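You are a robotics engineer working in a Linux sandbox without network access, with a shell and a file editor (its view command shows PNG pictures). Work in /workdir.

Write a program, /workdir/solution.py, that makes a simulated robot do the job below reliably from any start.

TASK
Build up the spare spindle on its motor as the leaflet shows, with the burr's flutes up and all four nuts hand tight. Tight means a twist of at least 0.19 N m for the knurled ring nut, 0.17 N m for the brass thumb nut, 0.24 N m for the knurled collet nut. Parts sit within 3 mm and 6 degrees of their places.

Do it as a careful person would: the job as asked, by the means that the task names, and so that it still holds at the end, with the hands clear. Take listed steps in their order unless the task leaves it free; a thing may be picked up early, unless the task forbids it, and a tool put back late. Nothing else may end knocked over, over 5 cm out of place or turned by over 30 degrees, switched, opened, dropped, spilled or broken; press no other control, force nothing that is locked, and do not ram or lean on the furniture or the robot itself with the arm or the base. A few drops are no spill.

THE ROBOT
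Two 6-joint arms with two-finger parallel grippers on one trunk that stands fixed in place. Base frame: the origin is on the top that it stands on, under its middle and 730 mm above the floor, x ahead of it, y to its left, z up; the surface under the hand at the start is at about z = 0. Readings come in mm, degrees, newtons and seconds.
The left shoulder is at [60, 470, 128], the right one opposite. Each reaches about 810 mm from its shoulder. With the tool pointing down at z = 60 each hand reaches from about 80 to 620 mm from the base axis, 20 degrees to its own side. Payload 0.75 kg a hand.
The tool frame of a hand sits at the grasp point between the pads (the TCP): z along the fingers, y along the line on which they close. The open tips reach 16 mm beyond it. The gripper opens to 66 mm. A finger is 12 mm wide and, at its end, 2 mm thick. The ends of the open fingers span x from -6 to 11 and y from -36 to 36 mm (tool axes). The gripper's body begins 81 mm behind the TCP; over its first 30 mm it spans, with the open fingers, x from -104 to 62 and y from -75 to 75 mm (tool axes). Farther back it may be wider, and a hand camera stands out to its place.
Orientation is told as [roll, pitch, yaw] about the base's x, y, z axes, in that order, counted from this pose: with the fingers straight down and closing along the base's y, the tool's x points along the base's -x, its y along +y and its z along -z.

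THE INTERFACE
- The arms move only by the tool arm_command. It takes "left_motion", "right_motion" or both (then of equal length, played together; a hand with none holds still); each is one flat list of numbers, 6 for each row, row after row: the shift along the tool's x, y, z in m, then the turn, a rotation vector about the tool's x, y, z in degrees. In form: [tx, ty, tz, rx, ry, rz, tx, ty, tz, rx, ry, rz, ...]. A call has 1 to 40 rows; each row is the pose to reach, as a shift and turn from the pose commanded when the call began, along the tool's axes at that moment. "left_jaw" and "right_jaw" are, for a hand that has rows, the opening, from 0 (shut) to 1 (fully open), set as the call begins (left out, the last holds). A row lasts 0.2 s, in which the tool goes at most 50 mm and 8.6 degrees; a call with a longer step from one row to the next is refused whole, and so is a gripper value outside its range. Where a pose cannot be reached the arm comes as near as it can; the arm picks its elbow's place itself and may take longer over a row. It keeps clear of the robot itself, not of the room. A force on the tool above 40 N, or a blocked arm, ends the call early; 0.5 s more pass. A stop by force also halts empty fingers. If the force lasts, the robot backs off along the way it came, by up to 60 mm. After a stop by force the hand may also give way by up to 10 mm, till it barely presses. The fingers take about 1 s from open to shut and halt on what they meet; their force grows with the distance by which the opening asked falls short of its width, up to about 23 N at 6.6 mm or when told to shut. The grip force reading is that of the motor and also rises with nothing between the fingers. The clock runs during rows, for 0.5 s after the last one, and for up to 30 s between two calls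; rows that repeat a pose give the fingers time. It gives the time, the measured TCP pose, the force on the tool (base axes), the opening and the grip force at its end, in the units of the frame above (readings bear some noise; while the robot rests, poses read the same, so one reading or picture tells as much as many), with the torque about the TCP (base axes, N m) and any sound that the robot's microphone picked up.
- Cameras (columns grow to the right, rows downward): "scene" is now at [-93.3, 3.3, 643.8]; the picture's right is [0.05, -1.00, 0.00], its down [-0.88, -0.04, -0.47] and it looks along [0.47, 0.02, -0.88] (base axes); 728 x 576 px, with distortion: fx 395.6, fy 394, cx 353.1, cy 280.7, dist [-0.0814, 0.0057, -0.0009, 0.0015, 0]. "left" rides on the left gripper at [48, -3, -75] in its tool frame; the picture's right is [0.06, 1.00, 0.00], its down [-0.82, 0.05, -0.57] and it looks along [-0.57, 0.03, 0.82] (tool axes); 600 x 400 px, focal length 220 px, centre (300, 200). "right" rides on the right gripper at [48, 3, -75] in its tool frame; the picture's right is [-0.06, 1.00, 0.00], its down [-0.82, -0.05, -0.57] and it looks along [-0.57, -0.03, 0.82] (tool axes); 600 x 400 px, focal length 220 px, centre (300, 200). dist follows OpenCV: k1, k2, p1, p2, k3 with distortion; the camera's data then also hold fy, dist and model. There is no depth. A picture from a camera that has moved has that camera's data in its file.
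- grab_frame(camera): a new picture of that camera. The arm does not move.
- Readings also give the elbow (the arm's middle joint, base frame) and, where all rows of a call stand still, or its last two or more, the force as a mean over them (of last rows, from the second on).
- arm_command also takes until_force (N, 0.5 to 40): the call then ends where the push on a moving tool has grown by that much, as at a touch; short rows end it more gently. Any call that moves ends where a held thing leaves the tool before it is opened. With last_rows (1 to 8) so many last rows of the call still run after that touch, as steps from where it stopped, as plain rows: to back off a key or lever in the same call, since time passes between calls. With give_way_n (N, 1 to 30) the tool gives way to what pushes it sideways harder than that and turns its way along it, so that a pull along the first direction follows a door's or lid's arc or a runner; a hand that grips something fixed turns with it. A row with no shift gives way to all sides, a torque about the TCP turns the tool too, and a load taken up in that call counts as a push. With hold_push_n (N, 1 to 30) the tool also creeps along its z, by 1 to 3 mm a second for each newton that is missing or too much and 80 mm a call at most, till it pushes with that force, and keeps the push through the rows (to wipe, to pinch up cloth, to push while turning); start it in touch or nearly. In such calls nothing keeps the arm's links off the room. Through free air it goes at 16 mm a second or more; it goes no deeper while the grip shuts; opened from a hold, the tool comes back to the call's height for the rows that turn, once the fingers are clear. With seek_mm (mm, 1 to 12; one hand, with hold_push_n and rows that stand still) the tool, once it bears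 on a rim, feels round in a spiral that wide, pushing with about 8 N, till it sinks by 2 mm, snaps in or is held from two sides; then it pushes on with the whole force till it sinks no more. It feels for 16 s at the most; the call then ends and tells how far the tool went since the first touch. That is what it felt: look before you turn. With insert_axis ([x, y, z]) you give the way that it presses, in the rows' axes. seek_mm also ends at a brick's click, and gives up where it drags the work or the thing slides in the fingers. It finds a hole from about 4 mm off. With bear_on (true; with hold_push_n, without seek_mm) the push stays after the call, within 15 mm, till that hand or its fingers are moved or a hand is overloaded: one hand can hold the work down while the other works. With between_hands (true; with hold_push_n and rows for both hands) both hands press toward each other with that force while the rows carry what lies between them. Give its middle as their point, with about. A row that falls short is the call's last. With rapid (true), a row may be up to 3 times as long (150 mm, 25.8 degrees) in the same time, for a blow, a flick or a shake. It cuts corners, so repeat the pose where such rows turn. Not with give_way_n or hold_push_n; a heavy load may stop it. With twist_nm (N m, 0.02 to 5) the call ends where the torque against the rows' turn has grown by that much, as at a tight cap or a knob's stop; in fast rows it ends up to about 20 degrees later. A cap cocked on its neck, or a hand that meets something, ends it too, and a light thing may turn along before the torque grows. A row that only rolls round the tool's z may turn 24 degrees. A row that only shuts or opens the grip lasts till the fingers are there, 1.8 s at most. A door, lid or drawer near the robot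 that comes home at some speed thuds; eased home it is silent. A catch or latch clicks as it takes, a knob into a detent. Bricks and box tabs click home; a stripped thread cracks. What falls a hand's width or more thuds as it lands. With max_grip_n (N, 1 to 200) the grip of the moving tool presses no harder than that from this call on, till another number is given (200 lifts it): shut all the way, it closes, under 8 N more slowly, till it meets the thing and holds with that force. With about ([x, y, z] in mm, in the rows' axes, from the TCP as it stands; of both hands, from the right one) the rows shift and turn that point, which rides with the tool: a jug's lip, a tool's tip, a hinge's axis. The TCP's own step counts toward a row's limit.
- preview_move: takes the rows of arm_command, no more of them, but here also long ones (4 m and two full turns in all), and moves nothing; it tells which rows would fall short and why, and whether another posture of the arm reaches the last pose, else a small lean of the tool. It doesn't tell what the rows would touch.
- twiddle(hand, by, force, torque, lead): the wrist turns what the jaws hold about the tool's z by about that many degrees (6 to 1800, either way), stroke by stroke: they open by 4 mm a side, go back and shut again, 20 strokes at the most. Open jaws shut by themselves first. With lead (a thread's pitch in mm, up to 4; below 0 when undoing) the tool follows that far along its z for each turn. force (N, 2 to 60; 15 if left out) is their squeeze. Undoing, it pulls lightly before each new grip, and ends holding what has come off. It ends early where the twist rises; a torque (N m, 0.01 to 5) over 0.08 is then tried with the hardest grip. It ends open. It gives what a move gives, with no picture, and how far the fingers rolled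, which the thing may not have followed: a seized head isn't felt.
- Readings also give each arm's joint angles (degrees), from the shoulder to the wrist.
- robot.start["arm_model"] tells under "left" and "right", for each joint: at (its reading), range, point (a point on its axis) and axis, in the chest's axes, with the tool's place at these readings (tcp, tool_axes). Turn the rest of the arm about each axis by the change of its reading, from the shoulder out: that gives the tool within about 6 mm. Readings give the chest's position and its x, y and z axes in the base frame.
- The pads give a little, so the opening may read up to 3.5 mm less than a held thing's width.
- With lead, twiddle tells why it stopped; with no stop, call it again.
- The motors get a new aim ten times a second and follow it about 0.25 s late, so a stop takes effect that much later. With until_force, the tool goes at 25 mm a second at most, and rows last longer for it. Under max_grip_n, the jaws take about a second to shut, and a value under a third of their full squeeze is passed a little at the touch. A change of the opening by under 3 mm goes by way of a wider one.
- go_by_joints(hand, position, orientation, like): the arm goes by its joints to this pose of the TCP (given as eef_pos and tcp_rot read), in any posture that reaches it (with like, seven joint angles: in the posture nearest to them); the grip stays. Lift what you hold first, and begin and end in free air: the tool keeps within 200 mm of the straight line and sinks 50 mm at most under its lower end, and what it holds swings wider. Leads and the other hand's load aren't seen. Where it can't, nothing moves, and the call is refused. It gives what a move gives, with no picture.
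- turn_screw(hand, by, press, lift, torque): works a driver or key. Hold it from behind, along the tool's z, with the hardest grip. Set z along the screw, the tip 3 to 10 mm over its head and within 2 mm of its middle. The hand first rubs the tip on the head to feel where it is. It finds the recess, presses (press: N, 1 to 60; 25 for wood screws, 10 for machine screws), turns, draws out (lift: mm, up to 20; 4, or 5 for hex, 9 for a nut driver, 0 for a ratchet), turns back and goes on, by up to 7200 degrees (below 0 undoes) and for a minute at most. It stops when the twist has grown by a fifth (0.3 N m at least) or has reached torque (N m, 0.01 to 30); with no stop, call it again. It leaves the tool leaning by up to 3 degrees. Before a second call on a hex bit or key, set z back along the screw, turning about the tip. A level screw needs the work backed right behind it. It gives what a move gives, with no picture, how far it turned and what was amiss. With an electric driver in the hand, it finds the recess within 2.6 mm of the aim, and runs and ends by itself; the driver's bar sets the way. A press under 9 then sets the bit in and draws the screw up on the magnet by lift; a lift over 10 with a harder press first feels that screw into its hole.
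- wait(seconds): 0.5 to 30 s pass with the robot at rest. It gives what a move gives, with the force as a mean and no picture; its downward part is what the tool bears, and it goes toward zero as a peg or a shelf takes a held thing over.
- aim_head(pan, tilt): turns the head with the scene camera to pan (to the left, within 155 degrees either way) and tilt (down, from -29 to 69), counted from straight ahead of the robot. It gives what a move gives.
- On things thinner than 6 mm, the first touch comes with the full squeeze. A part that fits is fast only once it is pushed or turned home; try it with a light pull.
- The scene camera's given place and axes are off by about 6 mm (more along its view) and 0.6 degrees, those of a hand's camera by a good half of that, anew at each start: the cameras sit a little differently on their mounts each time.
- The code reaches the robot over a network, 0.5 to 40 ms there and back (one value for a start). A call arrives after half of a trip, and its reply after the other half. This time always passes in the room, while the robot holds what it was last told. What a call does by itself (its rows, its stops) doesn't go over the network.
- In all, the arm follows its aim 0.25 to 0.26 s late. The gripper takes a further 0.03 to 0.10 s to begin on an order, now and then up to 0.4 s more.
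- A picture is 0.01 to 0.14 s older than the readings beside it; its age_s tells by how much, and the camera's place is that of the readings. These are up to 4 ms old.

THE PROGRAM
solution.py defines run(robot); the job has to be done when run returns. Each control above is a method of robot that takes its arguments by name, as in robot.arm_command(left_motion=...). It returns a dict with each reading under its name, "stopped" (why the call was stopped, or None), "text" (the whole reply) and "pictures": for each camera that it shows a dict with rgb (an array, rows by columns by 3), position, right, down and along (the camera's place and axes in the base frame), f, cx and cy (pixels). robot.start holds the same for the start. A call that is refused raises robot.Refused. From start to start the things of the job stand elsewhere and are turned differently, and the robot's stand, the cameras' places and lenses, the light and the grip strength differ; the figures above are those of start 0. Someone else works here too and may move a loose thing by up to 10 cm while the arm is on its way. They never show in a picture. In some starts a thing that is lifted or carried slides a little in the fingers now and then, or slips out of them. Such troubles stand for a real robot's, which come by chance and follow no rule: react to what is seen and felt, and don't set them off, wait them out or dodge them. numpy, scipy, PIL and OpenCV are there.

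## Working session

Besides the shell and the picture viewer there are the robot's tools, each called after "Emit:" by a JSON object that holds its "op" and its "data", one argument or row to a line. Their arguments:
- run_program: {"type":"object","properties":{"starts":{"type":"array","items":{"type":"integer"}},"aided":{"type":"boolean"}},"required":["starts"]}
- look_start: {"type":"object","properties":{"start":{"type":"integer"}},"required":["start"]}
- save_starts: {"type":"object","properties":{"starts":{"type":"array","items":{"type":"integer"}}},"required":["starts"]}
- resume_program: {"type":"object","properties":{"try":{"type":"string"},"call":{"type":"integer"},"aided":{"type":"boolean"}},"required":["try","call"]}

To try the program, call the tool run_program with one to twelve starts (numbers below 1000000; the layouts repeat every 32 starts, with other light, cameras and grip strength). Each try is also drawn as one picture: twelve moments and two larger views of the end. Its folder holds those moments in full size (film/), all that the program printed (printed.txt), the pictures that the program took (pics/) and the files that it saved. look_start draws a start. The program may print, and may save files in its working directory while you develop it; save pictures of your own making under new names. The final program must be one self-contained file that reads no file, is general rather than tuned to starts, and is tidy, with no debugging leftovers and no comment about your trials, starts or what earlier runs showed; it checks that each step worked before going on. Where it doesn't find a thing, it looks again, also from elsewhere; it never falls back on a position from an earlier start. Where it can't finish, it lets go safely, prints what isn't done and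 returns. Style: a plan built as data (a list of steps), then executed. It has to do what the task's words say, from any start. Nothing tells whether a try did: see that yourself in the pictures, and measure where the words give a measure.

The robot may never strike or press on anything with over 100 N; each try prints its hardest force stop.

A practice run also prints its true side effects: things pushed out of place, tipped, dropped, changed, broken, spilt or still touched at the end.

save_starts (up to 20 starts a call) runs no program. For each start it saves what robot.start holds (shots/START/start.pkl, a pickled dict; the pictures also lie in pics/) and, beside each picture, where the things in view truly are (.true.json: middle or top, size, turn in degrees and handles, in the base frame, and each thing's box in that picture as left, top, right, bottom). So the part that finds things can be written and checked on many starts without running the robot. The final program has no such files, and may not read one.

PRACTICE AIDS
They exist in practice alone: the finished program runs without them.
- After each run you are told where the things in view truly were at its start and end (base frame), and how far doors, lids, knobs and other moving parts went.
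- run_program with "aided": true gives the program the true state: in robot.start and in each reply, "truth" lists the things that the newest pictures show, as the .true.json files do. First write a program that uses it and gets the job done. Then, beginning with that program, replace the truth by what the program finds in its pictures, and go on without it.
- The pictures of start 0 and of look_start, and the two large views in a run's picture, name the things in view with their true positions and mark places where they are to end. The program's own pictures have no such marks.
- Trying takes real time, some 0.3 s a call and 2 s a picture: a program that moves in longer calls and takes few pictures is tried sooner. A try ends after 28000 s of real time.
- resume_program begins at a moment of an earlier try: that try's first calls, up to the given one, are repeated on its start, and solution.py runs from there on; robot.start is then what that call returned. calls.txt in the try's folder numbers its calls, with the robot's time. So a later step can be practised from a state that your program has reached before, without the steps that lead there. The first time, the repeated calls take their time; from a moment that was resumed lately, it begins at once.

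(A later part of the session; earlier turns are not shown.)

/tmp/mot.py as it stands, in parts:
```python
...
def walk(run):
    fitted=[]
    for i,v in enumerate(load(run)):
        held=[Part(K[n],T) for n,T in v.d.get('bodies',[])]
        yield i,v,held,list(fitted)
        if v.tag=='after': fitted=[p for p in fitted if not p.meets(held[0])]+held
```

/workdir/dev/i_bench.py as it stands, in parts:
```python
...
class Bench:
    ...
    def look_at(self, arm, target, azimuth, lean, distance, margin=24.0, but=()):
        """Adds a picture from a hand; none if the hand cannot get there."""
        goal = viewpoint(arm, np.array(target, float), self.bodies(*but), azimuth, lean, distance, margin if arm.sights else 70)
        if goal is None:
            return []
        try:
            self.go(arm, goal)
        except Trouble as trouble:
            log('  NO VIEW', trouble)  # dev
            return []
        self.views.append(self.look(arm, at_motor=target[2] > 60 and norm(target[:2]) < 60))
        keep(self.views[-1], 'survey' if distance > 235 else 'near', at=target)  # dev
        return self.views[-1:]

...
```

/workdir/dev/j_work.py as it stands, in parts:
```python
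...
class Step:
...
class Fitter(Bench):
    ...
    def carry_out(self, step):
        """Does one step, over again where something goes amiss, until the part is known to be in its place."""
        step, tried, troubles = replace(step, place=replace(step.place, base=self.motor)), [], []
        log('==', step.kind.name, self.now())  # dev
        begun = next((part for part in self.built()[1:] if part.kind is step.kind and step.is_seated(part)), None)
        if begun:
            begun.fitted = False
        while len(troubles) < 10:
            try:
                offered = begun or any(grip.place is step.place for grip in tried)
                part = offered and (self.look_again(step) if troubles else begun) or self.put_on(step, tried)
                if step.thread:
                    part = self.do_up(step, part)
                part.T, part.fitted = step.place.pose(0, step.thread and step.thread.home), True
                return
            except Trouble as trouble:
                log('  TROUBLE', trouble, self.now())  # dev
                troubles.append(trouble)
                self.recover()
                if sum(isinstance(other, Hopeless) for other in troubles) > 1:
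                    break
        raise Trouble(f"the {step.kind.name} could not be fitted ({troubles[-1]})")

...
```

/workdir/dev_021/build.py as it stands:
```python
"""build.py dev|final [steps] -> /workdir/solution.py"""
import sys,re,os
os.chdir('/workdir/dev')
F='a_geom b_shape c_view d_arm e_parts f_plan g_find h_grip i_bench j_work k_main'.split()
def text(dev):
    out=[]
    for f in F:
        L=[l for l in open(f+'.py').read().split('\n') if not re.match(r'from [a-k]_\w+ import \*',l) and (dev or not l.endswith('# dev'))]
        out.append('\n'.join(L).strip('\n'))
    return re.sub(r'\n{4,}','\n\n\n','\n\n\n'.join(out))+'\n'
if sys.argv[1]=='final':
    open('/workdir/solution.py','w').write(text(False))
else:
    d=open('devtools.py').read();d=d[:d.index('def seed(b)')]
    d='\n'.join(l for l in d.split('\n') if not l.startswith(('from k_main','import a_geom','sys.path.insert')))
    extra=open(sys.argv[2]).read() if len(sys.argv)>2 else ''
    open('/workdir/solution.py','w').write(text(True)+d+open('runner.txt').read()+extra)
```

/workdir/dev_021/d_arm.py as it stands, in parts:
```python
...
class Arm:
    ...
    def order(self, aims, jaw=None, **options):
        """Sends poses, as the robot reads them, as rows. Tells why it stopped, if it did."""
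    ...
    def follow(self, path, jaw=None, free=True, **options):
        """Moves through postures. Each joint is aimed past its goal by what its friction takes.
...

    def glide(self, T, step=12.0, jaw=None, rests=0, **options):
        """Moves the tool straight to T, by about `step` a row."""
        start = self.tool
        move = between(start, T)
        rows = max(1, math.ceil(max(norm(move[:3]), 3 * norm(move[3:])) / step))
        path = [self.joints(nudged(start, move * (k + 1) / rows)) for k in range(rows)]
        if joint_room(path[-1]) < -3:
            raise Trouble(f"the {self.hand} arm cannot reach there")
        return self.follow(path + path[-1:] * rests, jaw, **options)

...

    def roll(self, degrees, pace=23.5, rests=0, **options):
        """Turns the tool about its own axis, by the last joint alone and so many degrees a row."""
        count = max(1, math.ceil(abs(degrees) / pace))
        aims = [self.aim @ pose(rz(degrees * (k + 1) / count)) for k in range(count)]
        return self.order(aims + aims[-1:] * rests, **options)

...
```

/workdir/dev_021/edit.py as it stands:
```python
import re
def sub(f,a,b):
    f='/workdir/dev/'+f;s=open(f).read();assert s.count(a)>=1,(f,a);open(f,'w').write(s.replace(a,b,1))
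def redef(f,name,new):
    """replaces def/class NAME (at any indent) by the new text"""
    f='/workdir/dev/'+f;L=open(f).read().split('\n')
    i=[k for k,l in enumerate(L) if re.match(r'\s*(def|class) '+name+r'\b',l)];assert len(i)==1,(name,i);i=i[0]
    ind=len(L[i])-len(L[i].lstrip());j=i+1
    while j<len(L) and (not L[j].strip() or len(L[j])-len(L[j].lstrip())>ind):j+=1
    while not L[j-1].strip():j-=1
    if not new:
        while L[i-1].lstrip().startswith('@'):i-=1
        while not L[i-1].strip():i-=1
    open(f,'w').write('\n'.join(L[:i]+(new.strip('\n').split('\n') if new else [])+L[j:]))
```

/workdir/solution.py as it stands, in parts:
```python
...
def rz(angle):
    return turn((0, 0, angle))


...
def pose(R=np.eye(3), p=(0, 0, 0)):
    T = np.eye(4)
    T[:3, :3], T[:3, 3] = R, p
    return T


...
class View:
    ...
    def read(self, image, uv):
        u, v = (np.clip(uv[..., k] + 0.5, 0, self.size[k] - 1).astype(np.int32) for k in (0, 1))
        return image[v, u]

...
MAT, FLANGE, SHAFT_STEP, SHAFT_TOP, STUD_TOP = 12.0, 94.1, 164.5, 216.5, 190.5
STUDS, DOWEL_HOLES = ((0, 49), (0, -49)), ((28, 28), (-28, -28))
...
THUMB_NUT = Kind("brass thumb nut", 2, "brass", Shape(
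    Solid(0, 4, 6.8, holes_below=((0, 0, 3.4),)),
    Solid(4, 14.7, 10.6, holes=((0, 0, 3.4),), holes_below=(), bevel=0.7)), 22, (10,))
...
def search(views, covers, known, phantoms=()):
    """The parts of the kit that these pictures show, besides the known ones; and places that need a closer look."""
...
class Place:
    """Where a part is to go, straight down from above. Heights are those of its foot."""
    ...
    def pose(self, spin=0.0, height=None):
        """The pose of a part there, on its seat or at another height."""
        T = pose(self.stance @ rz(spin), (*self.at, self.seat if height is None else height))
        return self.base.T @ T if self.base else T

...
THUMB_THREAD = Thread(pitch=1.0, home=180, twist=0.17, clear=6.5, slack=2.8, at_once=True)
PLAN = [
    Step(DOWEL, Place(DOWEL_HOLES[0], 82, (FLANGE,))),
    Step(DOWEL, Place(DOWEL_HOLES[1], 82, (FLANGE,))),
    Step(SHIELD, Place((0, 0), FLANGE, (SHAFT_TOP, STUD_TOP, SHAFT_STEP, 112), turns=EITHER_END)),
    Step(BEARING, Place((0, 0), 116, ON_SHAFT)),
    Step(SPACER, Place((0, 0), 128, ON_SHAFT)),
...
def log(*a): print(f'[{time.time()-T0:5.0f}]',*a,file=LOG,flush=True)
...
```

```bash
cd /workdir && cat dev/f_plan.py
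```

```text
from e_parts import *

# ---------------------------------------------------------------- moving among things


def facing(azimuth, lean, at=(0, 0, 0)):
    """A tool pose whose camera looks along the azimuth, its fingers leaning that way from straight down."""
    return pose(rz(azimuth) @ ry(-lean) @ DOWN, at)


BALLS = np.r_[[30] * 3, 38, [32] * 5, 42, 45]


def arm_room(arm, q, obstacles):
    """The room round the upper arm and the forearm, which are covered with balls."""
    waist, lift, bend = (q + arm.errors[JOINTS])[:3]
    ahead = level(waist)
    upper, offset, fore = (ahead * math.sin(a) + UP * math.cos(a) for a in np.radians([lift, lift + 90, lift + bend]))
    balls = np.r_[np.outer((0.6, 0.8, 1), UPPER_ARM * upper),
                  UPPER_ARM * upper + ELBOW_OFFSET * offset + np.outer(np.arange(8) / 7, FOREARM * fore)]
    return (obstacles.distance(carry(arm.foot, balls)) - BALLS).min()


def clearance(arm, q, obstacles, within=30.0):
    """The room round an arm in a posture, with what it holds."""
    T = arm.tool_at(q)
    rooms = [obstacles.room(cloud, T, within) for cloud in hand_clouds(2 * round(arm.gap / 2))]
    if arm.load:
        rooms.append(obstacles.room(arm.load.shape.cloud, T @ arm.load.T, within))
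    return min(*rooms, arm_room(arm, q, obstacles) + 15)


def postures(stations, spacing=36.0):
    """Postures from station to station, about `spacing` mm of the hand's way apart."""
    path = []
    for a, b in itertools.pairwise(stations):
        A, B = (link_poses(np.eye(4), q)[-1] for q in (a, b))
        way = max(norm(A[:3, 3] - B[:3, 3]), 5.0 * np.abs(b - a).max(), 5.0 * norm(between(A, B)[3:]))
        count = max(1, math.ceil(way / spacing))
        path += [a + (b - a) * (k + 1) / count for k in range(count)]
    return path


def raised(arm, q, height):
    """The posture with the tool lifted to a height, drawn in and tipped forward as far as that needs."""
    T = arm.tool_at(q)
    if T[2, 3] >= height:
        return q
    inward = -level(heading(T[:3, 3] - arm.foot[:3, 3]))
    for back, tip in sorted(itertools.product((0, 30, 70, 120, 180), (0, 15, 30, 50)), key=lambda v: v[0] + 3 * v[1]):
        R = turn(np.cross(UP, inward) * tip) @ T[:3, :3]
        up = arm.joints(pose(R, np.r_[T[:2, 3], height] + back * inward), 1)
        if joint_room(up) > 0 and np.abs(up - q).max() < 110:
            return up
    return q


def explore(start, goal, is_free):
    """Stations between two postures, from a tree of free moves grown out of each; None if the trees do not meet."""
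    random, trees = np.random.default_rng(0), ([[start]], [[goal]])
    for attempt in range(600):
        growing, other = trees[::1 - 2 * (attempt % 2)]
        branch = growing[random.integers(len(growing))]
        q = branch[-1] + random.normal(size=6) * 0.05 ** random.random() * (25, 20, 20, 35, 30, 50)
        if joint_room(q) > 0 and is_free([branch[-1], q]):
            growing.append(branch + [q])
            nearest = min(other, key=lambda branch: norm((branch[-1] - q) * (3, 3, 2, 1, 1, 0.5)))
            if is_free([q, nearest[-1]]):
                stations = (growing[-1] + nearest[::-1])[::1 - 2 * (attempt % 2)]
                for k in range(len(stations) - 2, 0, -1):
                    if is_free([stations[k - 1], stations[k + 1]]):
                        del stations[k]
                return stations
    return None


def route(arm, goal, bodies, margin=22.0):
    """A path of postures to the goal that keeps off the bodies."""
    start, obstacles = arm.q, Obstacles(bodies)
    ends = [(arm.tool_at(q)[:3, 3], clearance(arm, q, obstacles, margin)) for q in (start, goal)]

    def lack(stations, enough, growth=0.25):
        """The worst share of the room wanted that is lacking on the way; it is not followed up beyond `enough`."""
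        worst = 0.0
        for q in postures(stations, 18):
            at = arm.tool_at(q)[:3, 3]
            need = min([margin] + [room - 1.0 + growth * norm(at - end) for end, room in ends])
            worst = max(worst, (need - clearance(arm, q, obstacles, margin)) / max(need, 1.0))
            if worst >= enough:
                break
        return worst

    ways = [[start, goal]]
    for height in (130, 190, 250, 310, 370, 430):
        up, down = raised(arm, start, height), raised(arm, goal, height)
        rest = raised(arm, np.array([(start[0] + goal[0]) / 2, -20, 110, 0, 90, (start[5] + goal[5]) / 2]), height)
        ways += [[start, up, goal], [start, down, goal], [start, up, down, goal], [start, up, rest, down, goal]]
    ways = [[q for k, q in enumerate(way) if k == 0 or q is not way[k - 1]] for way in ways]
    best, least = None, 0.6
    for way in sorted({np.array(way).tobytes(): way for way in ways}.values(), key=lambda way: len(postures(way))):
        if least > 0 and (worst := lack(way, least)) < least:
            best, least = way, worst
    if least > 0.35:
        best = explore(start, goal, lambda way: lack(way, 0.3) < 0.3) or best
    best = best or explore(start, goal, lambda way: lack(way, 0.4, 0.06) < 0.4)
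    if best is None:
        raise Trouble(f"no free way for the {arm.hand} arm")
    *path, a, b = [start] + postures(best)
    return (path + [a])[1:] + [a + (b - a) * share for share in (0.6, 0.9, 1.0)]


def hand_room(arm, T, gaps, obstacles):
    """The room round the fingertips, and that round the rest of the hand and the arm."""
    tips, rest = (obstacles.room(cloud, T, 10) for cloud in hand_clouds(*gaps))
    return tips, min(rest, arm_room(arm, arm.rough_joints(T), obstacles) - 5)


def way_out(arm, T, gap, bodies):
    """A pose to which the open hand can back straight away from T, with room there to open it fully."""
    obstacles, best = Obstacles(bodies), (-np.inf, T)
    needs = np.minimum(hand_room(arm, T, (gap,), obstacles), 3) - 0.5
    options = itertools.product((50, 75, 35), (0, 20, -20, 45, -45, 70, -70, 90), (0, 15, 30))
    for length, slant, lean in sorted(options, key=lambda v: abs(v[0] - 55) + abs(v[1]) + 1.5 * v[2]):
        move = np.r_[ry(-slant) @ (0, 0, -length), 0, -lean, 0]
        poses = [nudged(T, move * share) for share in (0.08, 0.16, 0.3, 0.45, 0.6, 0.8, 1.0)]
        if min(joint_room(arm.joints(P, 1)) for P in poses[4::2]) > 0:
            merit = min(min(hand_room(arm, poses[-1], (JAW,), obstacles)) / 8 - 1,
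                        min((hand_room(arm, P, (gap,), obstacles) - needs).min() for P in poses))
            if merit >= 0:
                return poses[-1]
            best = max(best, (merit, poses[-1]), key=lambda entry: entry[0])
    return best[1]


def viewpoint(arm, target, bodies, azimuth, lean, distance, margin=30.0):
    """A posture, near the wish, from which the hand's camera has the target in plain view."""
    ray, obstacles = np.array([-0.33, 0.0, 0.944]), Obstacles(bodies)
    options = itertools.product((0, 20, -20, 40, -40, 70, -70, 100, -100), (0, 12, -12, 25, -25, 40, -40, 55), (0, 35, 80, 130))
    for swerve, tip, back in sorted(options, key=lambda v: abs(v[0]) + 1.5 * abs(v[1]) + 0.6 * v[2]):
        T = facing(azimuth + swerve, lean + tip, target) @ pose(p=-arm.lens[:3, 3] - ray * (distance + back))
        q = arm.joints(T, 1)
        if joint_room(q) > 3 and clearance(arm, q, obstacles, margin) >= margin - 0.01:
            eye = carry(T, arm.lens[:3, 3])
            if not any(body.hides(np.array([target + 22 * unit(eye - target)]), eye)[0] for body in bodies):
                return arm.joints(T)
    return None
```

Emit:
{"op": "look_start", "data": {
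  "start": 0
}}

```text
time: 0.0
left_eef_pos: [299.7, 188.5, 320.4]
left_tcp_rot: [0.7, 0.5, -0.1]
left_wrist_force: [0.6, -0.1, 1.3]
left_wrist_torque: [0.04, 0.0, -0.02]
left_finger_gap: 65.9
left_finger_force: 0.1
left_joint angles: [49.6, 5.8, 0.0, 64.7, 0.0, 110.3, 49.4]
left_elbow: [118.2, 403.1, 419.8]
right_eef_pos: [300.9, -469.7, 325.2]
right_tcp_rot: [-0.1, 0.6, -0.1]
right_wrist_force: [-1.2, 0.2, 0.5]
right_wrist_torque: [-0.04, 0.03, -0.01]
right_finger_gap: 66.1
right_finger_force: 0.1
right_joint angles: [0.1, -19.1, 0.0, 90.8, -0.1, 108.9, 0.1]
right_elbow: [17.0, -470.8, 429.0]
chest position: [0.2, 0.1, 128.0]
chest axes: [[1.0, 0.0, 0.0], [0.0, 1.0, 0.0], [0.0, 0.0, 1.0]]
head pan, tilt: [2.8, 62.2]
pictures: runs/022_start0/pics/000_scene.png, runs/022_start0/pics/000_right.png, runs/022_start0/pics/000_left.png
```

```bash
cd /workdir && ls start0 start0/pics runs/021_start8 runs/021_start8/film | head -60; cat runs/021_start8/printed.txt | head
```

```text
runs/021_start8:
calls.jsonl
calls.txt
film
film.png
log.txt
looks.pkl
pics
printed.txt
solution.py
views.pkl

runs/021_start8/film:
00_0s.png
01_30s.png
02_101s.png
03_146s.png
04_209s.png
05_288s.png
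06_398s.png
07_552s.png
08_753s.png
09_881s.png
10_1031s.png
11_1192s.png

start0:
pics

start0/pics:
000_left.json
000_left.png
000_right.json
000_right.png
000_scene.json
000_scene.png
The spindle is built up.
```

```bash
cd /workdir && python - <<'E'
import cv2,numpy as np
a=cv2.imread('runs/022_start0/pics/000_scene.png');print(a.shape)
b=cv2.imread('runs/021_start8/film/11_1192s.png');print(b.shape)
s=cv2.resize(a[120:420,120:620],None,fx=2.6,fy=2.6,interpolation=cv2.INTER_CUBIC);cv2.imwrite('/tmp/m.png',s)
E
```

```text
(576, 728, 3)
(400, 640, 3)
```

View /tmp/m.png

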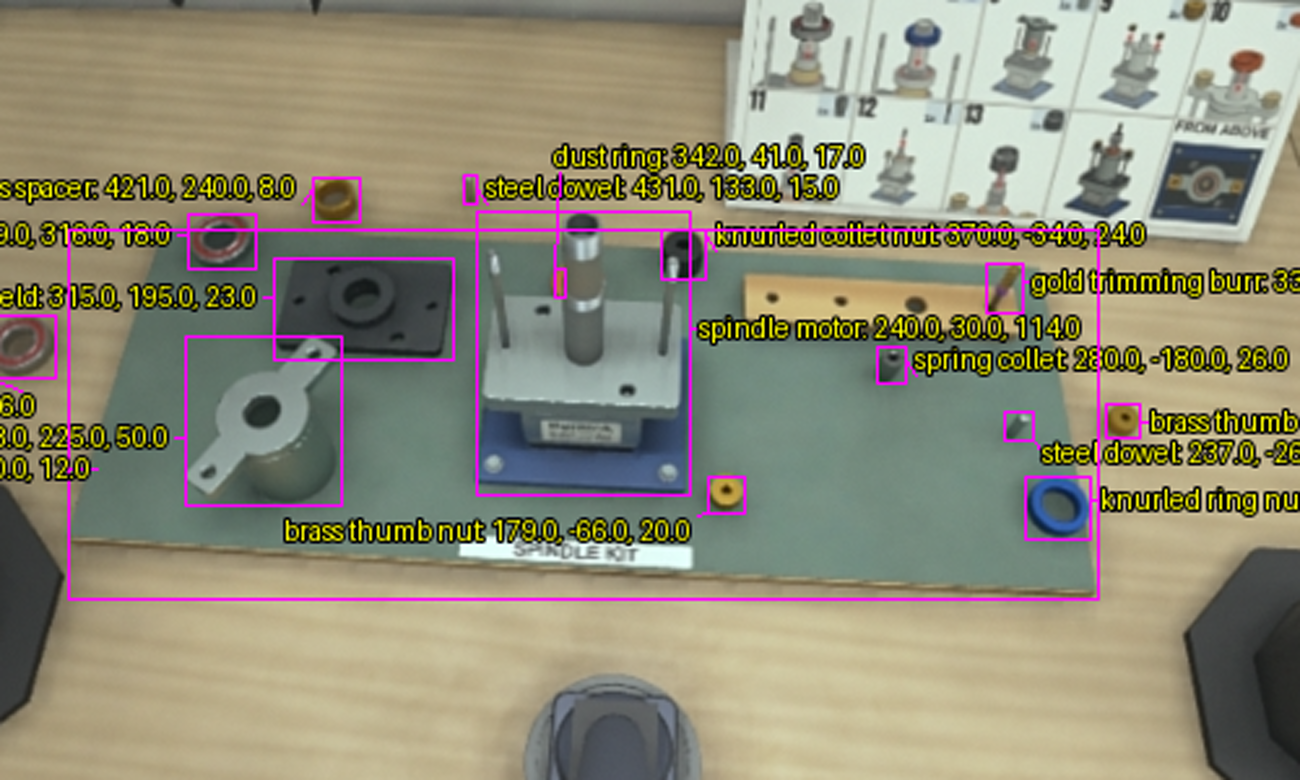

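```bash
cd /workdir/dev && python - <<'E'
from edit import *
sub('j_work.py','''            except Trouble as trouble:
                log('  TROUBLE\'''','''            except (Trouble, self.robot.Refused) as trouble:
                log('  TROUBLE\'''')
sub('i_bench.py','''        except Trouble as trouble:
            log('  NO VIEW', trouble)  # dev''','''        except Trouble:
            log('  NO VIEW', __import__('sys').exc_info()[1])  # dev''')
sub('d_arm.py','''def roll(self, degrees, pace=23.5, rests=0, **options):''','''def roll(self, degrees, pace=23.5, **options):''')
sub('d_arm.py','''        aims = [self.aim @ pose(rz(degrees * (k + 1) / count)) for k in range(count)]
        return self.order(aims + aims[-1:] * rests, **options)''','''        return self.order([self.aim @ pose(rz(degrees * (k + 1) / count)) for k in range(count)], **options)''')
sub('d_arm.py','def glide(self, T, step=12.0, jaw=None, rests=0, **options):','def glide(self, T, step=12.0, jaw=None, **options):')
sub('d_arm.py','return self.follow(path + path[-1:] * rests, jaw, **options)','return self.follow(path, jaw, **options)')
E
grep -n "rests" [a-k]_*.py; cat > /tmp/extra.py <<'E'
PLAN.insert(11, Step(THUMB_NUT, Place(STUDS[1], 186, (STUD_TOP,)), THUMB_THREAD))
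E
cd .. && python dev/build.py final && cat > /tmp/lint.py <<'E'
import ast,re,sys,collections
s=open('/workdir/solution.py').read();t=ast.parse(s)
names=collections.Counter(re.findall(r'[A-Za-z_]\w*',s))
for n in ast.walk(t):
    if isinstance(n,(ast.FunctionDef,ast.ClassDef)) and names[n.name]<2:print('unused def',n.name)
    if isinstance(n,ast.FunctionDef):
        st={x.id for x in ast.walk(n) if isinstance(x,ast.Name) and isinstance(x.ctx,ast.Store)}|{a.arg for a in n.args.args}
        ld={x.id for x in ast.walk(n) if isinstance(x,ast.Name) and isinstance(x.ctx,ast.Load)}
        for v in st-ld-{'_','self'}:print('unused local',n.name,v)
for n in t.body:
    if isinstance(n,ast.Assign):
        for x in ast.walk(n):
            if isinstance(x,ast.Name) and isinstance(x.ctx,ast.Store) and names[x.id]<2:print('unused global',x.id)
    if isinstance(n,(ast.Import,ast.ImportFrom)):
        for a in n.names:
            if names[a.asname or a.name]<2:print('unused import',a.name)
st={x.attr for x in ast.walk(t) if isinstance(x,ast.Attribute) and isinstance(x.ctx,ast.Store)}
ld={x.attr for x in ast.walk(t) if isinstance(x,ast.Attribute) and isinstance(x.ctx,ast.Load)}
print('attrs never read',st-ld)
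L=s.split('\n');print(len(L),'lines; longest',max(map(len,L)),'; >125:',sum(len(l)>125 for l in L))
print([l for l in L if re.search(r'\b(log|keep|true|keep_look|open)\(|# dev',l)])
E
python /tmp/lint.py; python dev/build.py dev /tmp/extra.py && python -c "import solution" && rm -f log.txt && rm -rf dev_023 && mkdir dev_023 && cp dev/*.py dev/runner.txt dev_023/
```

```text
g_find.py:56:    """The ways a part may rest here, each as (rotation, whether it rests flat); askew, it leans on some other thing."""
g_find.py:73:    """How far a part may be from where it is thought to rest; one that rests flat keeps its height and tilt."""
unused def __post_init__
unused local edges step
unused local edges eye
attrs never read set()
2303 lines; longest 134 ; >125: 13
['        light = np.log(cv2.GaussianBlur(self.soft, (0, 0), 0.7) + 25)', '        light = np.log(soft + 25)', '        step = 1.2 ** round(math.log(max(spacing * norm(eye - body.shape.middle) / self.f, 1.0), 1.2))', '    r, g, b = np.moveaxis(np.log(soft / np.float32(green) + 0.03), 2, 0)']
```

Emit:
{"op": "run_program", "data": {
  "starts": [96,33,98,100,105,74,45,46,51,62],
  "aided": true
}}

```text
start 96: the program ran to its end; ended at 1259 s after 873 calls; force stops 0; side effects: none; picture: runs/023_start96/film.png
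truly, at the start (base frame, mm): steel dowel middle [431.0, 133.0, 15.0], turned -173.0 degrees; steel dowel middle [237.0, -265.0, 27.0], turned 54.0 degrees; end shield middle [315.0, 195.0, 23.0], turned -90.0 degrees; ball bearing middle [369.0, 316.0, 18.0], turned 41.0 degrees; ball bearing middle [275.0, 453.0, 6.0], turned -129.0 degrees; brass spacer middle [421.0, 240.0, 8.0], turned 28.0 degrees; nose housing middle [188.0, 225.0, 50.0], turned 150.0 degrees; dust ring middle [342.0, 41.0, 17.0], turned 95.0 degrees; spring collet middle [280.0, -180.0, 26.0], turned -89.0 degrees; gold trimming burr middle [335.0, -260.0, 43.0], turned -90.0 degrees; knurled ring nut middle [182.0, -289.0, 18.0], turned 91.0 degrees; brass thumb nut middle [255.0, -350.0, 8.0], turned 137.0 degrees; brass thumb nut middle [179.0, -66.0, 20.0], turned -8.0 degrees; knurled collet nut middle [370.0, -34.0, 24.0], turned -29.0 degrees; spindle motor middle [240.0, 30.0, 114.0], turned -90.0 degrees; spindle kit board middle [255.0, 30.0, 12.0], turned -90.0 degrees
truly, at the end (base frame, mm): steel dowel middle [268.0, 59.0, 97.0], turned 72.0 degrees; steel dowel middle [211.0, 3.0, 97.0], turned 89.0 degrees; end shield middle [240.0, 31.0, 105.0], turned -90.0 degrees; nose housing middle [240.0, 31.0, 142.0], turned 90.0 degrees; dust ring middle [239.0, 30.0, 185.0], turned 30.0 degrees; spring collet middle [239.0, 30.0, 215.0], turned -60.0 degrees; gold trimming burr middle [239.0, 30.0, 233.0], turned -50.0 degrees; brass thumb nut middle [239.0, -18.0, 188.0], turned 127.0 degrees; brass thumb nut middle [240.0, 80.0, 188.0], turned 0.0 degrees; knurled collet nut middle [239.0, 31.0, 220.0], turned 40.0 degrees; spindle leaflet middle [526.0, -280.0, 133.0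], turned -91.0 degrees; yellow tray middle [420.0, -755.0, 27.0], turned -90.0 degrees
The spindle is built up.

start 33: the program ran to its end; ended at 1272 s after 889 calls; force stops 0; side effects: none; picture: runs/023_start33/film.png
truly, at the start (base frame, mm): steel dowel middle [136.0, -78.0, 27.0], turned 6.0 degrees; steel dowel middle [343.0, -168.0, 15.0], turned 131.0 degrees; end shield middle [374.0, 355.0, 18.0], turned 79.0 degrees; ball bearing middle [273.0, 408.0, 6.0], turned 73.0 degrees; ball bearing middle [29.0, 247.0, 6.0], turned -31.0 degrees; brass spacer middle [295.0, 223.0, 20.0], turned -62.0 degrees; nose housing middle [185.0, 181.0, 50.0], turned -12.0 degrees; dust ring middle [238.0, -216.0, 17.0], turned 77.0 degrees; spring collet middle [105.0, -288.0, 26.0], turned -154.0 degrees; gold trimming burr middle [285.0, -260.0, 43.0], turned -90.0 degrees; knurled ring nut middle [156.0, -238.0, 18.0], turned 24.0 degrees; brass thumb nut middle [229.0, -331.0, 8.0], turned 84.0 degrees; brass thumb nut middle [283.0, -301.0, 20.0], turned -143.0 degrees; knurled collet nut middle [107.0, -176.0, 24.0], turned -152.0 degrees; spindle motor middle [190.0, 30.0, 114.0], turned -90.0 degrees; spindle leaflet middle [471.0, -202.0, 133.0], turned -91.0 degrees
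truly, at the end (base frame, mm): steel dowel middle [218.0, 58.0, 97.0], turned -72.0 degrees; steel dowel middle [162.0, 2.0, 97.0], turned 103.0 degrees; end shield middle [190.0, 30.0, 105.0], turned 90.0 degrees; nose housing middle [189.0, 30.0, 142.0], turned -90.0 degrees; dust ring middle [190.0, 30.0, 185.0], turned 141.0 degrees; spring collet middle [190.0, 30.0, 215.0], turned 134.0 degrees; gold trimming burr middle [190.0, 30.0, 233.0], turned -55.0 degrees; brass thumb nut middle [190.0, 79.0, 188.0], turned 109.0 degrees; brass thumb nut middle [190.0, -19.0, 188.0], turned -173.0 degrees; knurled collet nut middle [190.0, 30.0, 220.0], turned -164.0 degrees; spindle leaflet middle [471.0, -202.0, 133.0], turned -91.0 degrees; yellow tray middle [370.0, -755.0, 27.0], turned -90.0 degrees
The spindle is built up.

start 98: the program ran to its end; ended at 1353 s after 915 calls; force stops 0; side effects: none; picture: runs/023_start98/film.png
truly, at the start (base frame, mm): steel dowel middle [466.0, 10.0, 15.0], turned -178.0 degrees; steel dowel middle [461.0, 44.0, 15.0], turned -133.0 degrees; end shield middle [430.0, 177.0, 23.0], turned -75.0 degrees; ball bearing middle [232.0, 422.0, 6.0], turned -59.0 degrees; ball bearing middle [234.0, 285.0, 18.0], turned -180.0 degrees; brass spacer middle [447.0, 329.0, 15.0], turned -58.0 degrees; nose housing middle [131.0, 229.0, 38.0], turned -32.0 degrees; dust ring middle [198.0, -255.0, 17.0], turned 10.0 degrees; spring collet middle [416.0, -72.0, 26.0], turned 28.0 degrees; gold trimming burr middle [385.0, -260.0, 43.0], turned -90.0 degrees; knurled ring nut middle [352.0, -368.0, 6.0], turned 116.0 degrees; brass thumb nut middle [241.0, 179.0, 20.0], turned -82.0 degrees; brass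 thumb nut middle [140.0, -176.0, 8.0], turned -56.0 degrees; knurled collet nut middle [263.0, -303.0, 24.0], turned -51.0 degrees; spindle motor middle [290.0, 30.0, 114.0], turned -90.0 degrees; spindle kit board middle [305.0, 30.0, 12.0], turned -90.0 degrees
truly, at the end (base frame, mm): steel dowel middle [262.0, 2.0, 97.0], turned 142.0 degrees; steel dowel middle [318.0, 58.0, 97.0], turned 113.0 degrees; end shield middle [289.0, 30.0, 105.0], turned -90.0 degrees; nose housing middle [289.0, 30.0, 142.0], turned -90.0 degrees; dust ring middle [290.0, 30.0, 185.0], turned -41.0 degrees; spring collet middle [290.0, 30.0, 215.0], turned 34.0 degrees; gold trimming burr middle [290.0, 30.0, 233.0], turned -95.0 degrees; brass thumb nut middle [290.0, -19.0, 188.0], turned 175.0 degrees; brass thumb nut middle [290.0, 79.0, 188.0], turned 90.0 degrees; knurled collet nut middle [290.0, 30.0, 220.0], turned -127.0 degrees; spindle leaflet middle [574.0, -246.0, 133.0], turned -92.0 degrees
The spindle is built up.

start 100: the program ran to its end; ended at 1299 s after 780 calls; force stops 0; side effects: none; picture: runs/023_start100/film.png
truly, at the start (base frame, mm): steel dowel middle [426.0, -49.0, 27.0], turned 51.0 degrees; steel dowel middle [357.0, -206.0, 27.0], turned 19.0 degrees; end shield middle [481.0, 171.0, 18.0], turned 136.0 degrees; ball bearing middle [431.0, 53.0, 18.0], turned -174.0 degrees; ball bearing middle [220.0, 402.0, 6.0], turned -146.0 degrees; brass spacer middle [252.0, 277.0, 20.0], turned -55.0 degrees; nose housing middle [478.0, 397.0, 29.0], turned -51.0 degrees; dust ring middle [380.0, -320.0, 13.0], turned 37.0 degrees; spring collet middle [268.0, -65.0, 26.0], turned 76.0 degrees; gold trimming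 burr middle [385.0, -260.0, 43.0], turned -90.0 degrees; knurled ring nut middle [236.0, 188.0, 18.0], turned -36.0 degrees; brass thumb nut middle [326.0, -166.0, 20.0], turned 20.0 degrees; brass thumb nut middle [314.0, -305.0, 20.0], turned 9.0 degrees; knurled collet nut middle [148.0, -218.0, 12.0], turned -144.0 degrees; spindle motor middle [290.0, 30.0, 114.0], turned -90.0 degrees; spindle kit board middle [305.0, 30.0, 12.0], turned -90.0 degrees
truly, at the end (base frame, mm): end shield middle [290.0, 30.0, 105.0], turned 90.0 degrees; nose housing middle [290.0, 29.0, 142.0], turned -90.0 degrees; dust ring middle [380.0, -321.0, 13.0], turned 37.0 degrees; spring collet middle [268.0, -65.0, 26.0], turned 76.0 degrees; gold trimming burr middle [385.0, -260.0, 43.0], turned -90.0 degrees; brass thumb nut middle [290.0, 79.0, 188.0], turned 87.0 degrees; brass thumb nut middle [287.0, -7.0, 191.0], turned 12.0 degrees; knurled collet nut middle [148.0, -218.0, 12.0], turned -144.0 degrees; spindle leaflet middle [567.0, -273.0, 133.0], turned -87.0 degrees
Stopped: the brass thumb nut could not be fitted (the brass thumb nut is nowhere to be seen).
Not done: brass thumb nut, dust ring, spring collet, gold trimming burr, knurled collet nut.

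start 105: the program ran to its end; ended at 1335 s after 868 calls; force stops 0; side effects: none; picture: runs/023_start105/film.png
truly, at the start (base frame, mm): steel dowel middle [140.0, -178.0, 15.0], turned -112.0 degrees; steel dowel middle [201.0, -150.0, 27.0], turned 58.0 degrees; end shield middle [459.0, 52.0, 20.0], turned 34.0 degrees; ball bearing middle [65.0, 224.0, 6.0], turned 168.0 degrees; ball bearing middle [499.0, 179.0, 6.0], turned -18.0 degrees; brass spacer middle [376.0, 245.0, 20.0], turned 5.0 degrees; nose housing middle [308.0, 413.0, 38.0], turned -89.0 degrees; dust ring middle [261.0, -192.0, 17.0], turned -34.0 degrees; spring collet middle [345.0, -334.0, 8.0], turned -26.0 degrees; gold trimming burr middle [385.0, -260.0, 43.0], turned -90.0 degrees; knurled ring nut middle [193.0, -218.0, 18.0], turned -116.0 degrees; brass thumb nut middle [352.0, 149.0, 20.0], turned 82.0 degrees; brass thumb nut middle [160.0, 130.0, 11.0], turned -88.0 degrees; knurled collet nut middle [269.0, -336.0, 15.0], turned -180.0 degrees; spindle motor middle [290.0, 30.0, 114.0], turned -90.0 degrees; spindle leaflet middle [561.0, -274.0, 133.0], turned -86.0 degrees
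truly, at the end (base frame, mm): steel dowel middle [262.0, 3.0, 97.0], turned 4.0 degrees; steel dowel middle [318.0, 58.0, 97.0], turned -33.0 degrees; end shield middle [289.0, 31.0, 105.0], turned -90.0 degrees; nose housing middle [290.0, 30.0, 142.0], turned -90.0 degrees; dust ring middle [290.0, 31.0, 185.0], turned -75.0 degrees; spring collet middle [290.0, 30.0, 215.0], turned 85.0 degrees; gold trimming burr middle [289.0, 30.0, 233.0], turned -96.0 degrees; brass thumb nut middle [290.0, 79.0, 188.0], turned 80.0 degrees; brass thumb nut middle [290.0, -19.0, 188.0], turned -51.0 degrees; knurled collet nut middle [290.0, 30.0, 220.0], turned 102.0 degrees; spindle leaflet middle [561.0, -274.0, 133.0], turned -86.0 degrees
The spindle is built up.

start 74: the program ran to its end; ended at 1236 s after 874 calls; force stops 0; side effects: none; picture: runs/023_start74/film.png
truly, at the start (base frame, mm): steel dowel middle [265.0, -171.0, 27.0], turned -109.0 degrees; steel dowel middle [212.0, -181.0, 27.0], turned -54.0 degrees; end shield middle [147.0, 168.0, 19.0], turned -4.0 degrees; ball bearing middle [396.0, 274.0, 18.0], turned 76.0 degrees; ball bearing middle [530.0, 199.0, 6.0], turned 50.0 degrees; brass spacer middle [350.0, 134.0, 20.0], turned -178.0 degrees; nose housing middle [255.0, 410.0, 38.0], turned -90.0 degrees; dust ring middle [32.0, -116.0, 5.0], turned 28.0 degrees; spring collet middle [440.0, -317.0, 14.0], turned -143.0 degrees; gold trimming burr middle [385.0, -260.0, 43.0], turned -90.0 degrees; knurled ring nut middle [283.0, 229.0, 18.0], turned 16.0 degrees; brass thumb nut middle [319.0, -96.0, 20.0], turned -127.0 degrees; brass thumb nut middle [317.0, -338.0, 8.0], turned 98.0 degrees; knurled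 collet nut middle [479.0, 0.0, 12.0], turned -171.0 degrees; spindle motor middle [290.0, 30.0, 114.0], turned -90.0 degrees; spindle kit board middle [305.0, 30.0, 12.0], turned -90.0 degrees
truly, at the end (base frame, mm): steel dowel middle [318.0, 58.0, 97.0], turned 175.0 degrees; end shield middle [289.0, 30.0, 105.0], turned 90.0 degrees; nose housing middle [290.0, 31.0, 142.0], turned -90.0 degrees; dust ring middle [289.0, 31.0, 185.0], turned 118.0 degrees; spring collet middle [290.0, 30.0, 215.0], turned -103.0 degrees; gold trimming burr middle [290.0, 30.0, 233.0], turned -80.0 degrees; brass thumb nut middle [290.0, 79.0, 188.0], turned -91.0 degrees; brass thumb nut middle [290.0, -19.0, 188.0], turned 85.0 degrees; knurled collet nut middle [290.0, 30.0, 220.0], turned -4.0 degrees; spindle leaflet middle [575.0, -253.0, 133.0], turned -90.0 degrees
The spindle is built up.

start 45: the program ran to its end; ended at 1373 s after 926 calls; force stops 0; side effects: none; picture: runs/023_start45/film.png
truly, at the start (base frame, mm): steel dowel middle [337.0, 45.0, 27.0], turned 170.0 degrees; steel dowel middle [215.0, -234.0, 27.0], turned 153.0 degrees; end shield middle [406.0, 135.0, 20.0], turned -135.0 degrees; ball bearing middle [330.0, 367.0, 18.0], turned -74.0 degrees; ball bearing middle [283.0, 148.0, 18.0], turned -93.0 degrees; brass spacer middle [405.0, 276.0, 8.0], turned -76.0 degrees; nose housing middle [105.0, 283.0, 34.0], turned -163.0 degrees; dust ring middle [177.0, -131.0, 17.0], turned -157.0 degrees; spring collet middle [115.0, -147.0, 14.0], turned 113.0 degrees; gold trimming burr middle [335.0, -260.0, 43.0], turned -90.0 degrees; knurled ring nut middle [465.0, 20.0, 6.0], turned -114.0 degrees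; brass thumb nut middle [92.0, -192.0, 8.0], turned 27.0 degrees; brass thumb nut middle [218.0, -321.0, 8.0], turned 108.0 degrees; knurled collet nut middle [133.0, -246.0, 24.0], turned -93.0 degrees; spindle motor middle [240.0, 30.0, 114.0], turned -90.0 degrees; spindle kit board middle [255.0, 30.0, 12.0], turned -90.0 degrees
truly, at the end (base frame, mm): steel dowel middle [268.0, 58.0, 97.0], turned 101.0 degrees; end shield middle [240.0, 29.0, 105.0], turned 90.0 degrees; nose housing middle [240.0, 30.0, 142.0], turned 89.0 degrees; dust ring middle [240.0, 30.0, 185.0], turned -152.0 degrees; spring collet middle [240.0, 30.0, 215.0], turned 130.0 degrees; gold trimming burr middle [241.0, 30.0, 233.0], turned -49.0 degrees; brass thumb nut middle [240.0, 79.0, 188.0], turned 81.0 degrees; brass thumb nut middle [240.0, -19.0, 188.0], turned 42.0 degrees; knurled collet nut middle [240.0, 30.0, 220.0], turned -54.0 degrees; spindle leaflet middle [518.0, -318.0, 133.0], turned -88.0 degrees; yellow tray middle [420.0, -755.0, 27.0], turned -90.0 degrees
The spindle is built up.

start 46: the program ran to its end; ended at 1740 s after 1078 calls; force stops 0; side effects: none; picture: runs/023_start46/film.png
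truly, at the start (base frame, mm): steel dowel middle [354.0, -287.0, 27.0], turned -127.0 degrees; steel dowel middle [452.0, -234.0, 4.0], turned -91.0 degrees; end shield middle [473.0, 303.0, 19.0], turned -31.0 degrees; ball bearing middle [412.0, 44.0, 18.0], turned -113.0 degrees; ball bearing middle [156.0, 191.0, 12.0], turned 155.0 degrees; brass spacer middle [454.0, 185.0, 8.0], turned 178.0 degrees; nose housing middle [254.0, 435.0, 29.0], turned -173.0 degrees; dust ring middle [242.0, -323.0, 12.0], turned 170.0 degrees; spring collet middle [438.0, -344.0, 14.0], turned -16.0 degrees; gold trimming burr middle [385.0, -260.0, 43.0], turned -90.0 degrees; knurled ring nut middle [228.0, -246.0, 18.0], turned -35.0 degrees; brass thumb nut middle [273.0, -93.0, 20.0], turned -70.0 degrees; brass thumb nut middle [308.0, -186.0, 20.0], turned -147.0 degrees; knurled collet nut middle [252.0, -174.0, 24.0], turned -64.0 degrees; spindle motor middle [290.0, 30.0, 114.0], turned -90.0 degrees; spindle kit board middle [305.0, 30.0, 12.0], turned -90.0 degrees
truly, at the end (base frame, mm): steel dowel middle [262.0, 2.0, 97.0], turned -170.0 degrees; steel dowel middle [318.0, 58.0, 97.0], turned 121.0 degrees; end shield middle [290.0, 30.0, 105.0], turned -90.0 degrees; nose housing middle [290.0, 30.0, 142.0], turned -90.0 degrees; dust ring middle [290.0, 30.0, 185.0], turned -33.0 degrees; spring collet middle [290.0, 30.0, 215.0], turned 8.0 degrees; gold trimming burr middle [290.0, 31.0, 233.0], turned 6.0 degrees; brass thumb nut middle [290.0, 79.0, 188.0], turned -21.0 degrees; brass thumb nut middle [290.0, -19.0, 188.0], turned 46.0 degrees; knurled collet nut middle [290.0, 30.0, 220.0], turned -68.0 degrees; spindle leaflet middle [567.0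, -297.0, 133.0], turned -89.0 degrees
The spindle is built up.

start 51: the program ran to its end; ended at 1362 s after 864 calls; force stops 0; side effects: none; picture: runs/023_start51/film.png
truly, at the start (base frame, mm): steel dowel middle [253.0, -197.0, 27.0], turned -141.0 degrees; steel dowel middle [218.0, -67.0, 27.0], turned -136.0 degrees; end shield middle [483.0, 137.0, 18.0], turned -170.0 degrees; ball bearing middle [372.0, 252.0, 18.0], turned -115.0 degrees; ball bearing middle [483.0, 329.0, 6.0], turned -139.0 degrees; brass spacer middle [131.0, 145.0, 8.0], turned 1.0 degrees; nose housing middle [136.0, 325.0, 38.0], turned 22.0 degrees; dust ring middle [491.0, -10.0, 5.0], turned 131.0 degrees; spring collet middle [379.0, 4.0, 26.0], turned 8.0 degrees; gold trimming burr middle [385.0, -260.0, 43.0], turned -90.0 degrees; knurled ring nut middle [303.0, -333.0, 6.0], turned 133.0 degrees; brass thumb nut middle [399.0, -295.0, 20.0], turned 179.0 degrees; brass thumb nut middle [191.0, -190.0, 20.0], turned -113.0 degrees; knurled collet nut middle [428.0, -340.0, 12.0], turned -73.0 degrees; spindle motor middle [290.0, 30.0, 114.0], turned -90.0 degrees; spindle kit board middle [305.0, 30.0, 12.0], turned -90.0 degrees
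truly, at the end (base frame, mm): steel dowel middle [262.0, 2.0, 97.0], turned -148.0 degrees; end shield middle [291.0, 30.0, 105.0], turned 90.0 degrees; nose housing middle [290.0, 30.0, 142.0], turned 90.0 degrees; dust ring middle [290.0, 30.0, 185.0], turned 141.0 degrees; spring collet middle [290.0, 30.0, 215.0], turned 72.0 degrees; gold trimming burr middle [290.0, 30.0, 233.0], turned -30.0 degrees; brass thumb nut middle [290.0, -19.0, 188.0], turned 91.0 degrees; brass thumb nut middle [290.0, 79.0, 188.0], turned -88.0 degrees; knurled collet nut middle [290.0, 30.0, 220.0], turned -18.0 degrees; spindle leaflet middle [575.0, -301.0, 133.0], turned -92.0 degrees
The spindle is built up.

start 62: the program ran to its end; ended at 1226 s after 852 calls; force stops 0; side effects: none; picture: runs/023_start62/film.png
truly, at the start (base frame, mm): steel dowel middle [203.0, -18.0, 27.0], turned -133.0 degrees; steel dowel middle [248.0, -243.0, 27.0], turned -137.0 degrees; end shield middle [365.0, 195.0, 23.0], turned -90.0 degrees; ball bearing middle [234.0, 341.0, 18.0], turned 6.0 degrees; ball bearing middle [500.0, 110.0, 6.0], turned 123.0 degrees; brass spacer middle [139.0, 210.0, 8.0], turned -86.0 degrees; nose housing middle [483.0, 287.0, 38.0], turned 175.0 degrees; dust ring middle [438.0, -42.0, 16.0], turned -89.0 degrees; spring collet middle [288.0, -302.0, 26.0], turned 78.0 degrees; gold trimming burr middle [385.0, -260.0, 43.0], turned -90.0 degrees; knurled ring nut middle [401.0, 42.0, 18.0], turned -23.0 degrees; brass thumb nut middle [422.0, -185.0, 20.0], turned 70.0 degrees; brass thumb nut middle [181.0, 138.0, 20.0], turned -11.0 degrees; knurled collet nut middle [338.0, -194.0, 24.0], turned 35.0 degrees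; spindle motor middle [290.0, 30.0, 114.0], turned -90.0 degrees; spindle kit board middle [305.0, 30.0, 12.0], turned -90.0 degrees
truly, at the end (base frame, mm): steel dowel middle [318.0, 58.0, 97.0], turned 126.0 degrees; end shield middle [290.0, 30.0, 105.0], turned -90.0 degrees; nose housing middle [290.0, 30.0, 142.0], turned 89.0 degrees; dust ring middle [290.0, 30.0, 185.0], turned -7.0 degrees; spring collet middle [290.0, 29.0, 215.0], turned 60.0 degrees; gold trimming burr middle [290.0, 29.0, 233.0], turned -19.0 degrees; brass thumb nut middle [290.0, -19.0, 188.0], turned 77.0 degrees; brass thumb nut middle [290.0, 79.0, 188.0], turned -5.0 degrees; knurled collet nut middle [290.0, 30.0, 220.0], turned 90.0 degrees; spindle leaflet middle [581.0, -295.0, 133.0], turned -89.0 degrees
The spindle is built up.
```

```bash
cd /workdir; /tmp/L 023 100 "^== brass thumb" | grep -v "hover" | awk '/^== brass/{n++} n>=2' | cut -c1-210 | head -90
```

```text
== brass thumb nut (834.8, 534)
 inspect brass thumb nut [ 24.52 -334.5 19.15] 0 True 0.83 54 TRUE [ 24. -335. 20.] tilt 0 yaw 9.0
 grip brass thumb nut right 0.6 lean 0 [ 0. 0. 20.2] to [ 0 -49] 1 [ 32. 4. 126. 2. 52. 2.] [ 62. 33. 45. 1. 104. 2.]
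 close 0.9 [-0.61 -0.27 -0.1 0.06 -0.06 0.01] 0.75 TRUE [ 24. -335. 20.] tilt 0 yaw 9.0
 at [-0.7 0.04 0.04 -0.02 -0.35 -0.03] [1.7, 0.9, -3.0]
 shut 20.5 [ 1.03 -0.19 -0.37 -0.02 0.24 0.09]
 fits ([-0.5, -0.0, 0.3, 0.0, 0.8, -0.0], 0.76) ([-1.0, 0.1, 0.9, -0.1, 0.5, -0.0], 0.82) 0.78
 held foot [ 1.83 -48.41 212.9 ] mid [ 1.83 -48.35 220.25] 0.5 TRUE [ 1. -49. 222.] tilt 0 yaw 40.0
 down 4.7 [0.61 0.62] 200.6 [6.6, 12.0, 4.5] 0.5
 down 1.0 [0.63 0.01] 199.6 [7.0, 11.6, 4.3] 0.5
 down 0.3 [0.88 0.58] 199.3 [5.4, 11.6, 4.5] 0.7
 down 3.9 [0.59 0.05] 195.4 [6.5, 11.9, 5.2] 0.6
 down 1.5 [ 0.19 -0.48] 193.9 [6.2, 12.3, 3.7] 0.5
 down 1.5 [ 0.03 -0.85] 192.4 [4.9, 10.0, 2.0] 0.6
 down 1.3 [ 0.65 -0.21] 191.1 [6.4, 10.5, 3.4] 0.7
 down 3.0 [ 0.35 -0.24] 188.1 [7.2, 10.7, 3.0] 0.6
 down 0.3 [ 0.23 -0.54] 187.8 [6.2, 11.9, 4.5] 0.9
 down 0.2 [ 0.08 -0.55] 187.5 [6.4, 12.4, 5.9] 1.6
 W 0.1 ran 128 185.6 [-1.8 -1.4 8.5] 20.4 0.01
 TROUBLE the brass thumb nut is not between the fingers (877.7, 567)
 sits 0.44 0.44 [ 0.04 -48.76 180.84] 0.7
 TRUE [ -3. -37. 191.] tilt 90 yaw 12.0 (888.6, 572)
 found [('ust ring', [91.0, -351.0, 12.0], 25, 0.77), ('ing burr', [95.0, -290.0, 41.0], 1, 0.69), ('llet nut', [-142.0, -248.0, 12.0], 0, 0.78), ('g collet', [-22.0, -95.0, 25.0], 0, 0.83)] unclear []
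 found [] unclear []
 found [] unclear []
 found [('ust ring', [91.0, -351.0, 11.0], 25, 0.67), ('ing burr', [95.0, -290.0, 42.0], 1, 0.68), ('llet nut', [-142.0, -248.0, 12.0], 0, 0.83), ('g collet', [-22.0, -95.0, 26.0], 0, 0.71)] unclear []
 found [] unclear []
 found [] unclear []
 TROUBLE the brass thumb nut is nowhere to be seen (1110.9, 686)
 sits 0.45 0.46 [ -0.11 -48.8 183.64] 0.4
 TRUE [ -3. -37. 191.] tilt 90 yaw 12.0 (1120.8, 689)
 found [] unclear []
 found [] unclear []
 found [] unclear []
 found [('ust ring', [91.0, -351.0, 11.0], 25, 0.71), ('ing burr', [95.0, -290.0, 42.0], 0, 0.71), ('llet nut', [-142.0, -248.0, 12.0], 0, 0.8), ('g collet', [-22.0, -95.0, 26.0], 0, 0.66)] unclear []
 found [] unclear []
 found [] unclear []
 TROUBLE the brass thumb nut is nowhere to be seen (1292.8, 779)
END cpu 249 (1298.7, 780)
```

```bash
cd /workdir && for s in 96 33 98 105 74 45 46 51 62; do echo "#### $s"; /tmp/L 023 $s | awk '/^==/{h=$0} /TROUBLE|peck|MOTOR|NO VIEW|^ #/{if(h){print h;h=""}print}' | cut -c1-170;  /tmp/L 023 $s | awk '/^==/{if(l)print n": "l; l="";n=$2" "$3} /^ W /{if($2>0.12) l=l" "$2 substr($3,1,1) $4} END{if(l)print n": "l}' | sed 's/0\.\([0-9][0-9][0-9]\)[0-9]*/.\1/g' | cut -c1-220 | grep brass | tail -3; done
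```

```text
#### 96
== knurled collet nut (1121.3, 767)
 peck 219.5
brass thumb:  .185S13 .185S3 .240S6 .185S2
brass thumb:  .185r31 .185r31 .185S3 .240r19 .240S7 .185S2
brass thumb:  .185S1 .240S2 .185S2
#### 33
== brass thumb nut (589.5, 395)
 TROUBLE the brass thumb nut is not where it was (599.2, 398)
brass thumb:  .185S14 .185S13 .240S9 .185S19 .185S20 .185S19 .185S19
brass thumb:  .185r31 .185S8 .240S8 .185S3
brass thumb:  .185S2 .240r19 .240S5 .185S1
#### 98
== brass thumb nut (575.8, 397)
 TROUBLE the brass thumb nut is not where it was (581.0, 399)
brass thumb:  .185S20 .185S4 .240S5 .185r31 .185S3
brass thumb:  .185r31 .185S27 .185S3 .240S9 .185S2
brass thumb:  .185S1 .240S11 .185S16 .185S2
#### 105
== ball bearing (249.2, 147)
 # 158 arm_command stopped in row 8 (right hand): the held thing left the tool
 TROUBLE the ball bearing slipped from the fingers (278.8, 159)
brass thumb:  .185S8 .240S5 .185S7
brass thumb:  .185S10 .240r18 .240S6 .185S2
brass thumb:  .185S2 .240r19 .240S3 .185S1
#### 74
== brass thumb nut (735.8, 515)
 peck 192.8
brass thumb:  .185S11 .240S3 .185S15 .185S15
brass thumb:  .185r31 .185S28 .185S4 .240S7 .185S3
brass thumb:  .185S2 .240S3 .185S1
#### 45
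== nose housing (514.5, 357)
 TROUBLE the left arm cannot reach there (578.7, 375)
brass thumb:  .185S2 .240r19 .240r19 .240r19 .185S3
brass thumb:  .185r31 .185r30 .185S6 .240r19 .240r18 .240r19 .185S4
brass thumb:  .185r31 .185S14 .240r20 .185S8
#### 46
== steel dowel (48.9, 27)
 peck 93.4
 peck 93.5
 peck 97.3
 peck 93.6
 TROUBLE the steel dowel does not go into its place (206.2, 106)
== end shield (339.1, 187)
 # 201 arm_command stopped in row 8 (left hand): the held thing left the tool
 TROUBLE the end shield slipped from the fingers (373.6, 202)
== brass thumb nut (928.1, 557)
 # 568 arm_command heard: thud | stopped in row 20 (right hand): the held thing left the tool
 TROUBLE the brass thumb nut slipped from the fingers (954.8, 569)
brass thumb:  .185S13 .185S15 .240S6 .185S19 .185S2
brass thumb:  .185S29 .185S3 .240S4 .185S1
brass thumb:  .185S3 .240S2 .185S1
#### 51
== end shield (191.8, 93)
 TROUBLE the end shield is not where it was (213.1, 100)
== nose housing (624.1, 366)
 peck 128.5
brass thumb:  .185S5 .240S5 .185S8
brass thumb:  .185r31 .185S29 .185S3 .240S9 .185S2
brass thumb:  .185S2 .240r19 .240S6 .185S1
#### 62
== brass thumb nut (590.5, 400)
 peck 192.1
 peck 193.6
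 peck 192.5
brass thumb:  .185S4 .240S4 .185S1
brass thumb:  .185r31 .185S9 .240r18 .240r18 .240r19 .185S13 .185S2
brass thumb:  .185S3 .240S3 .185S1
```

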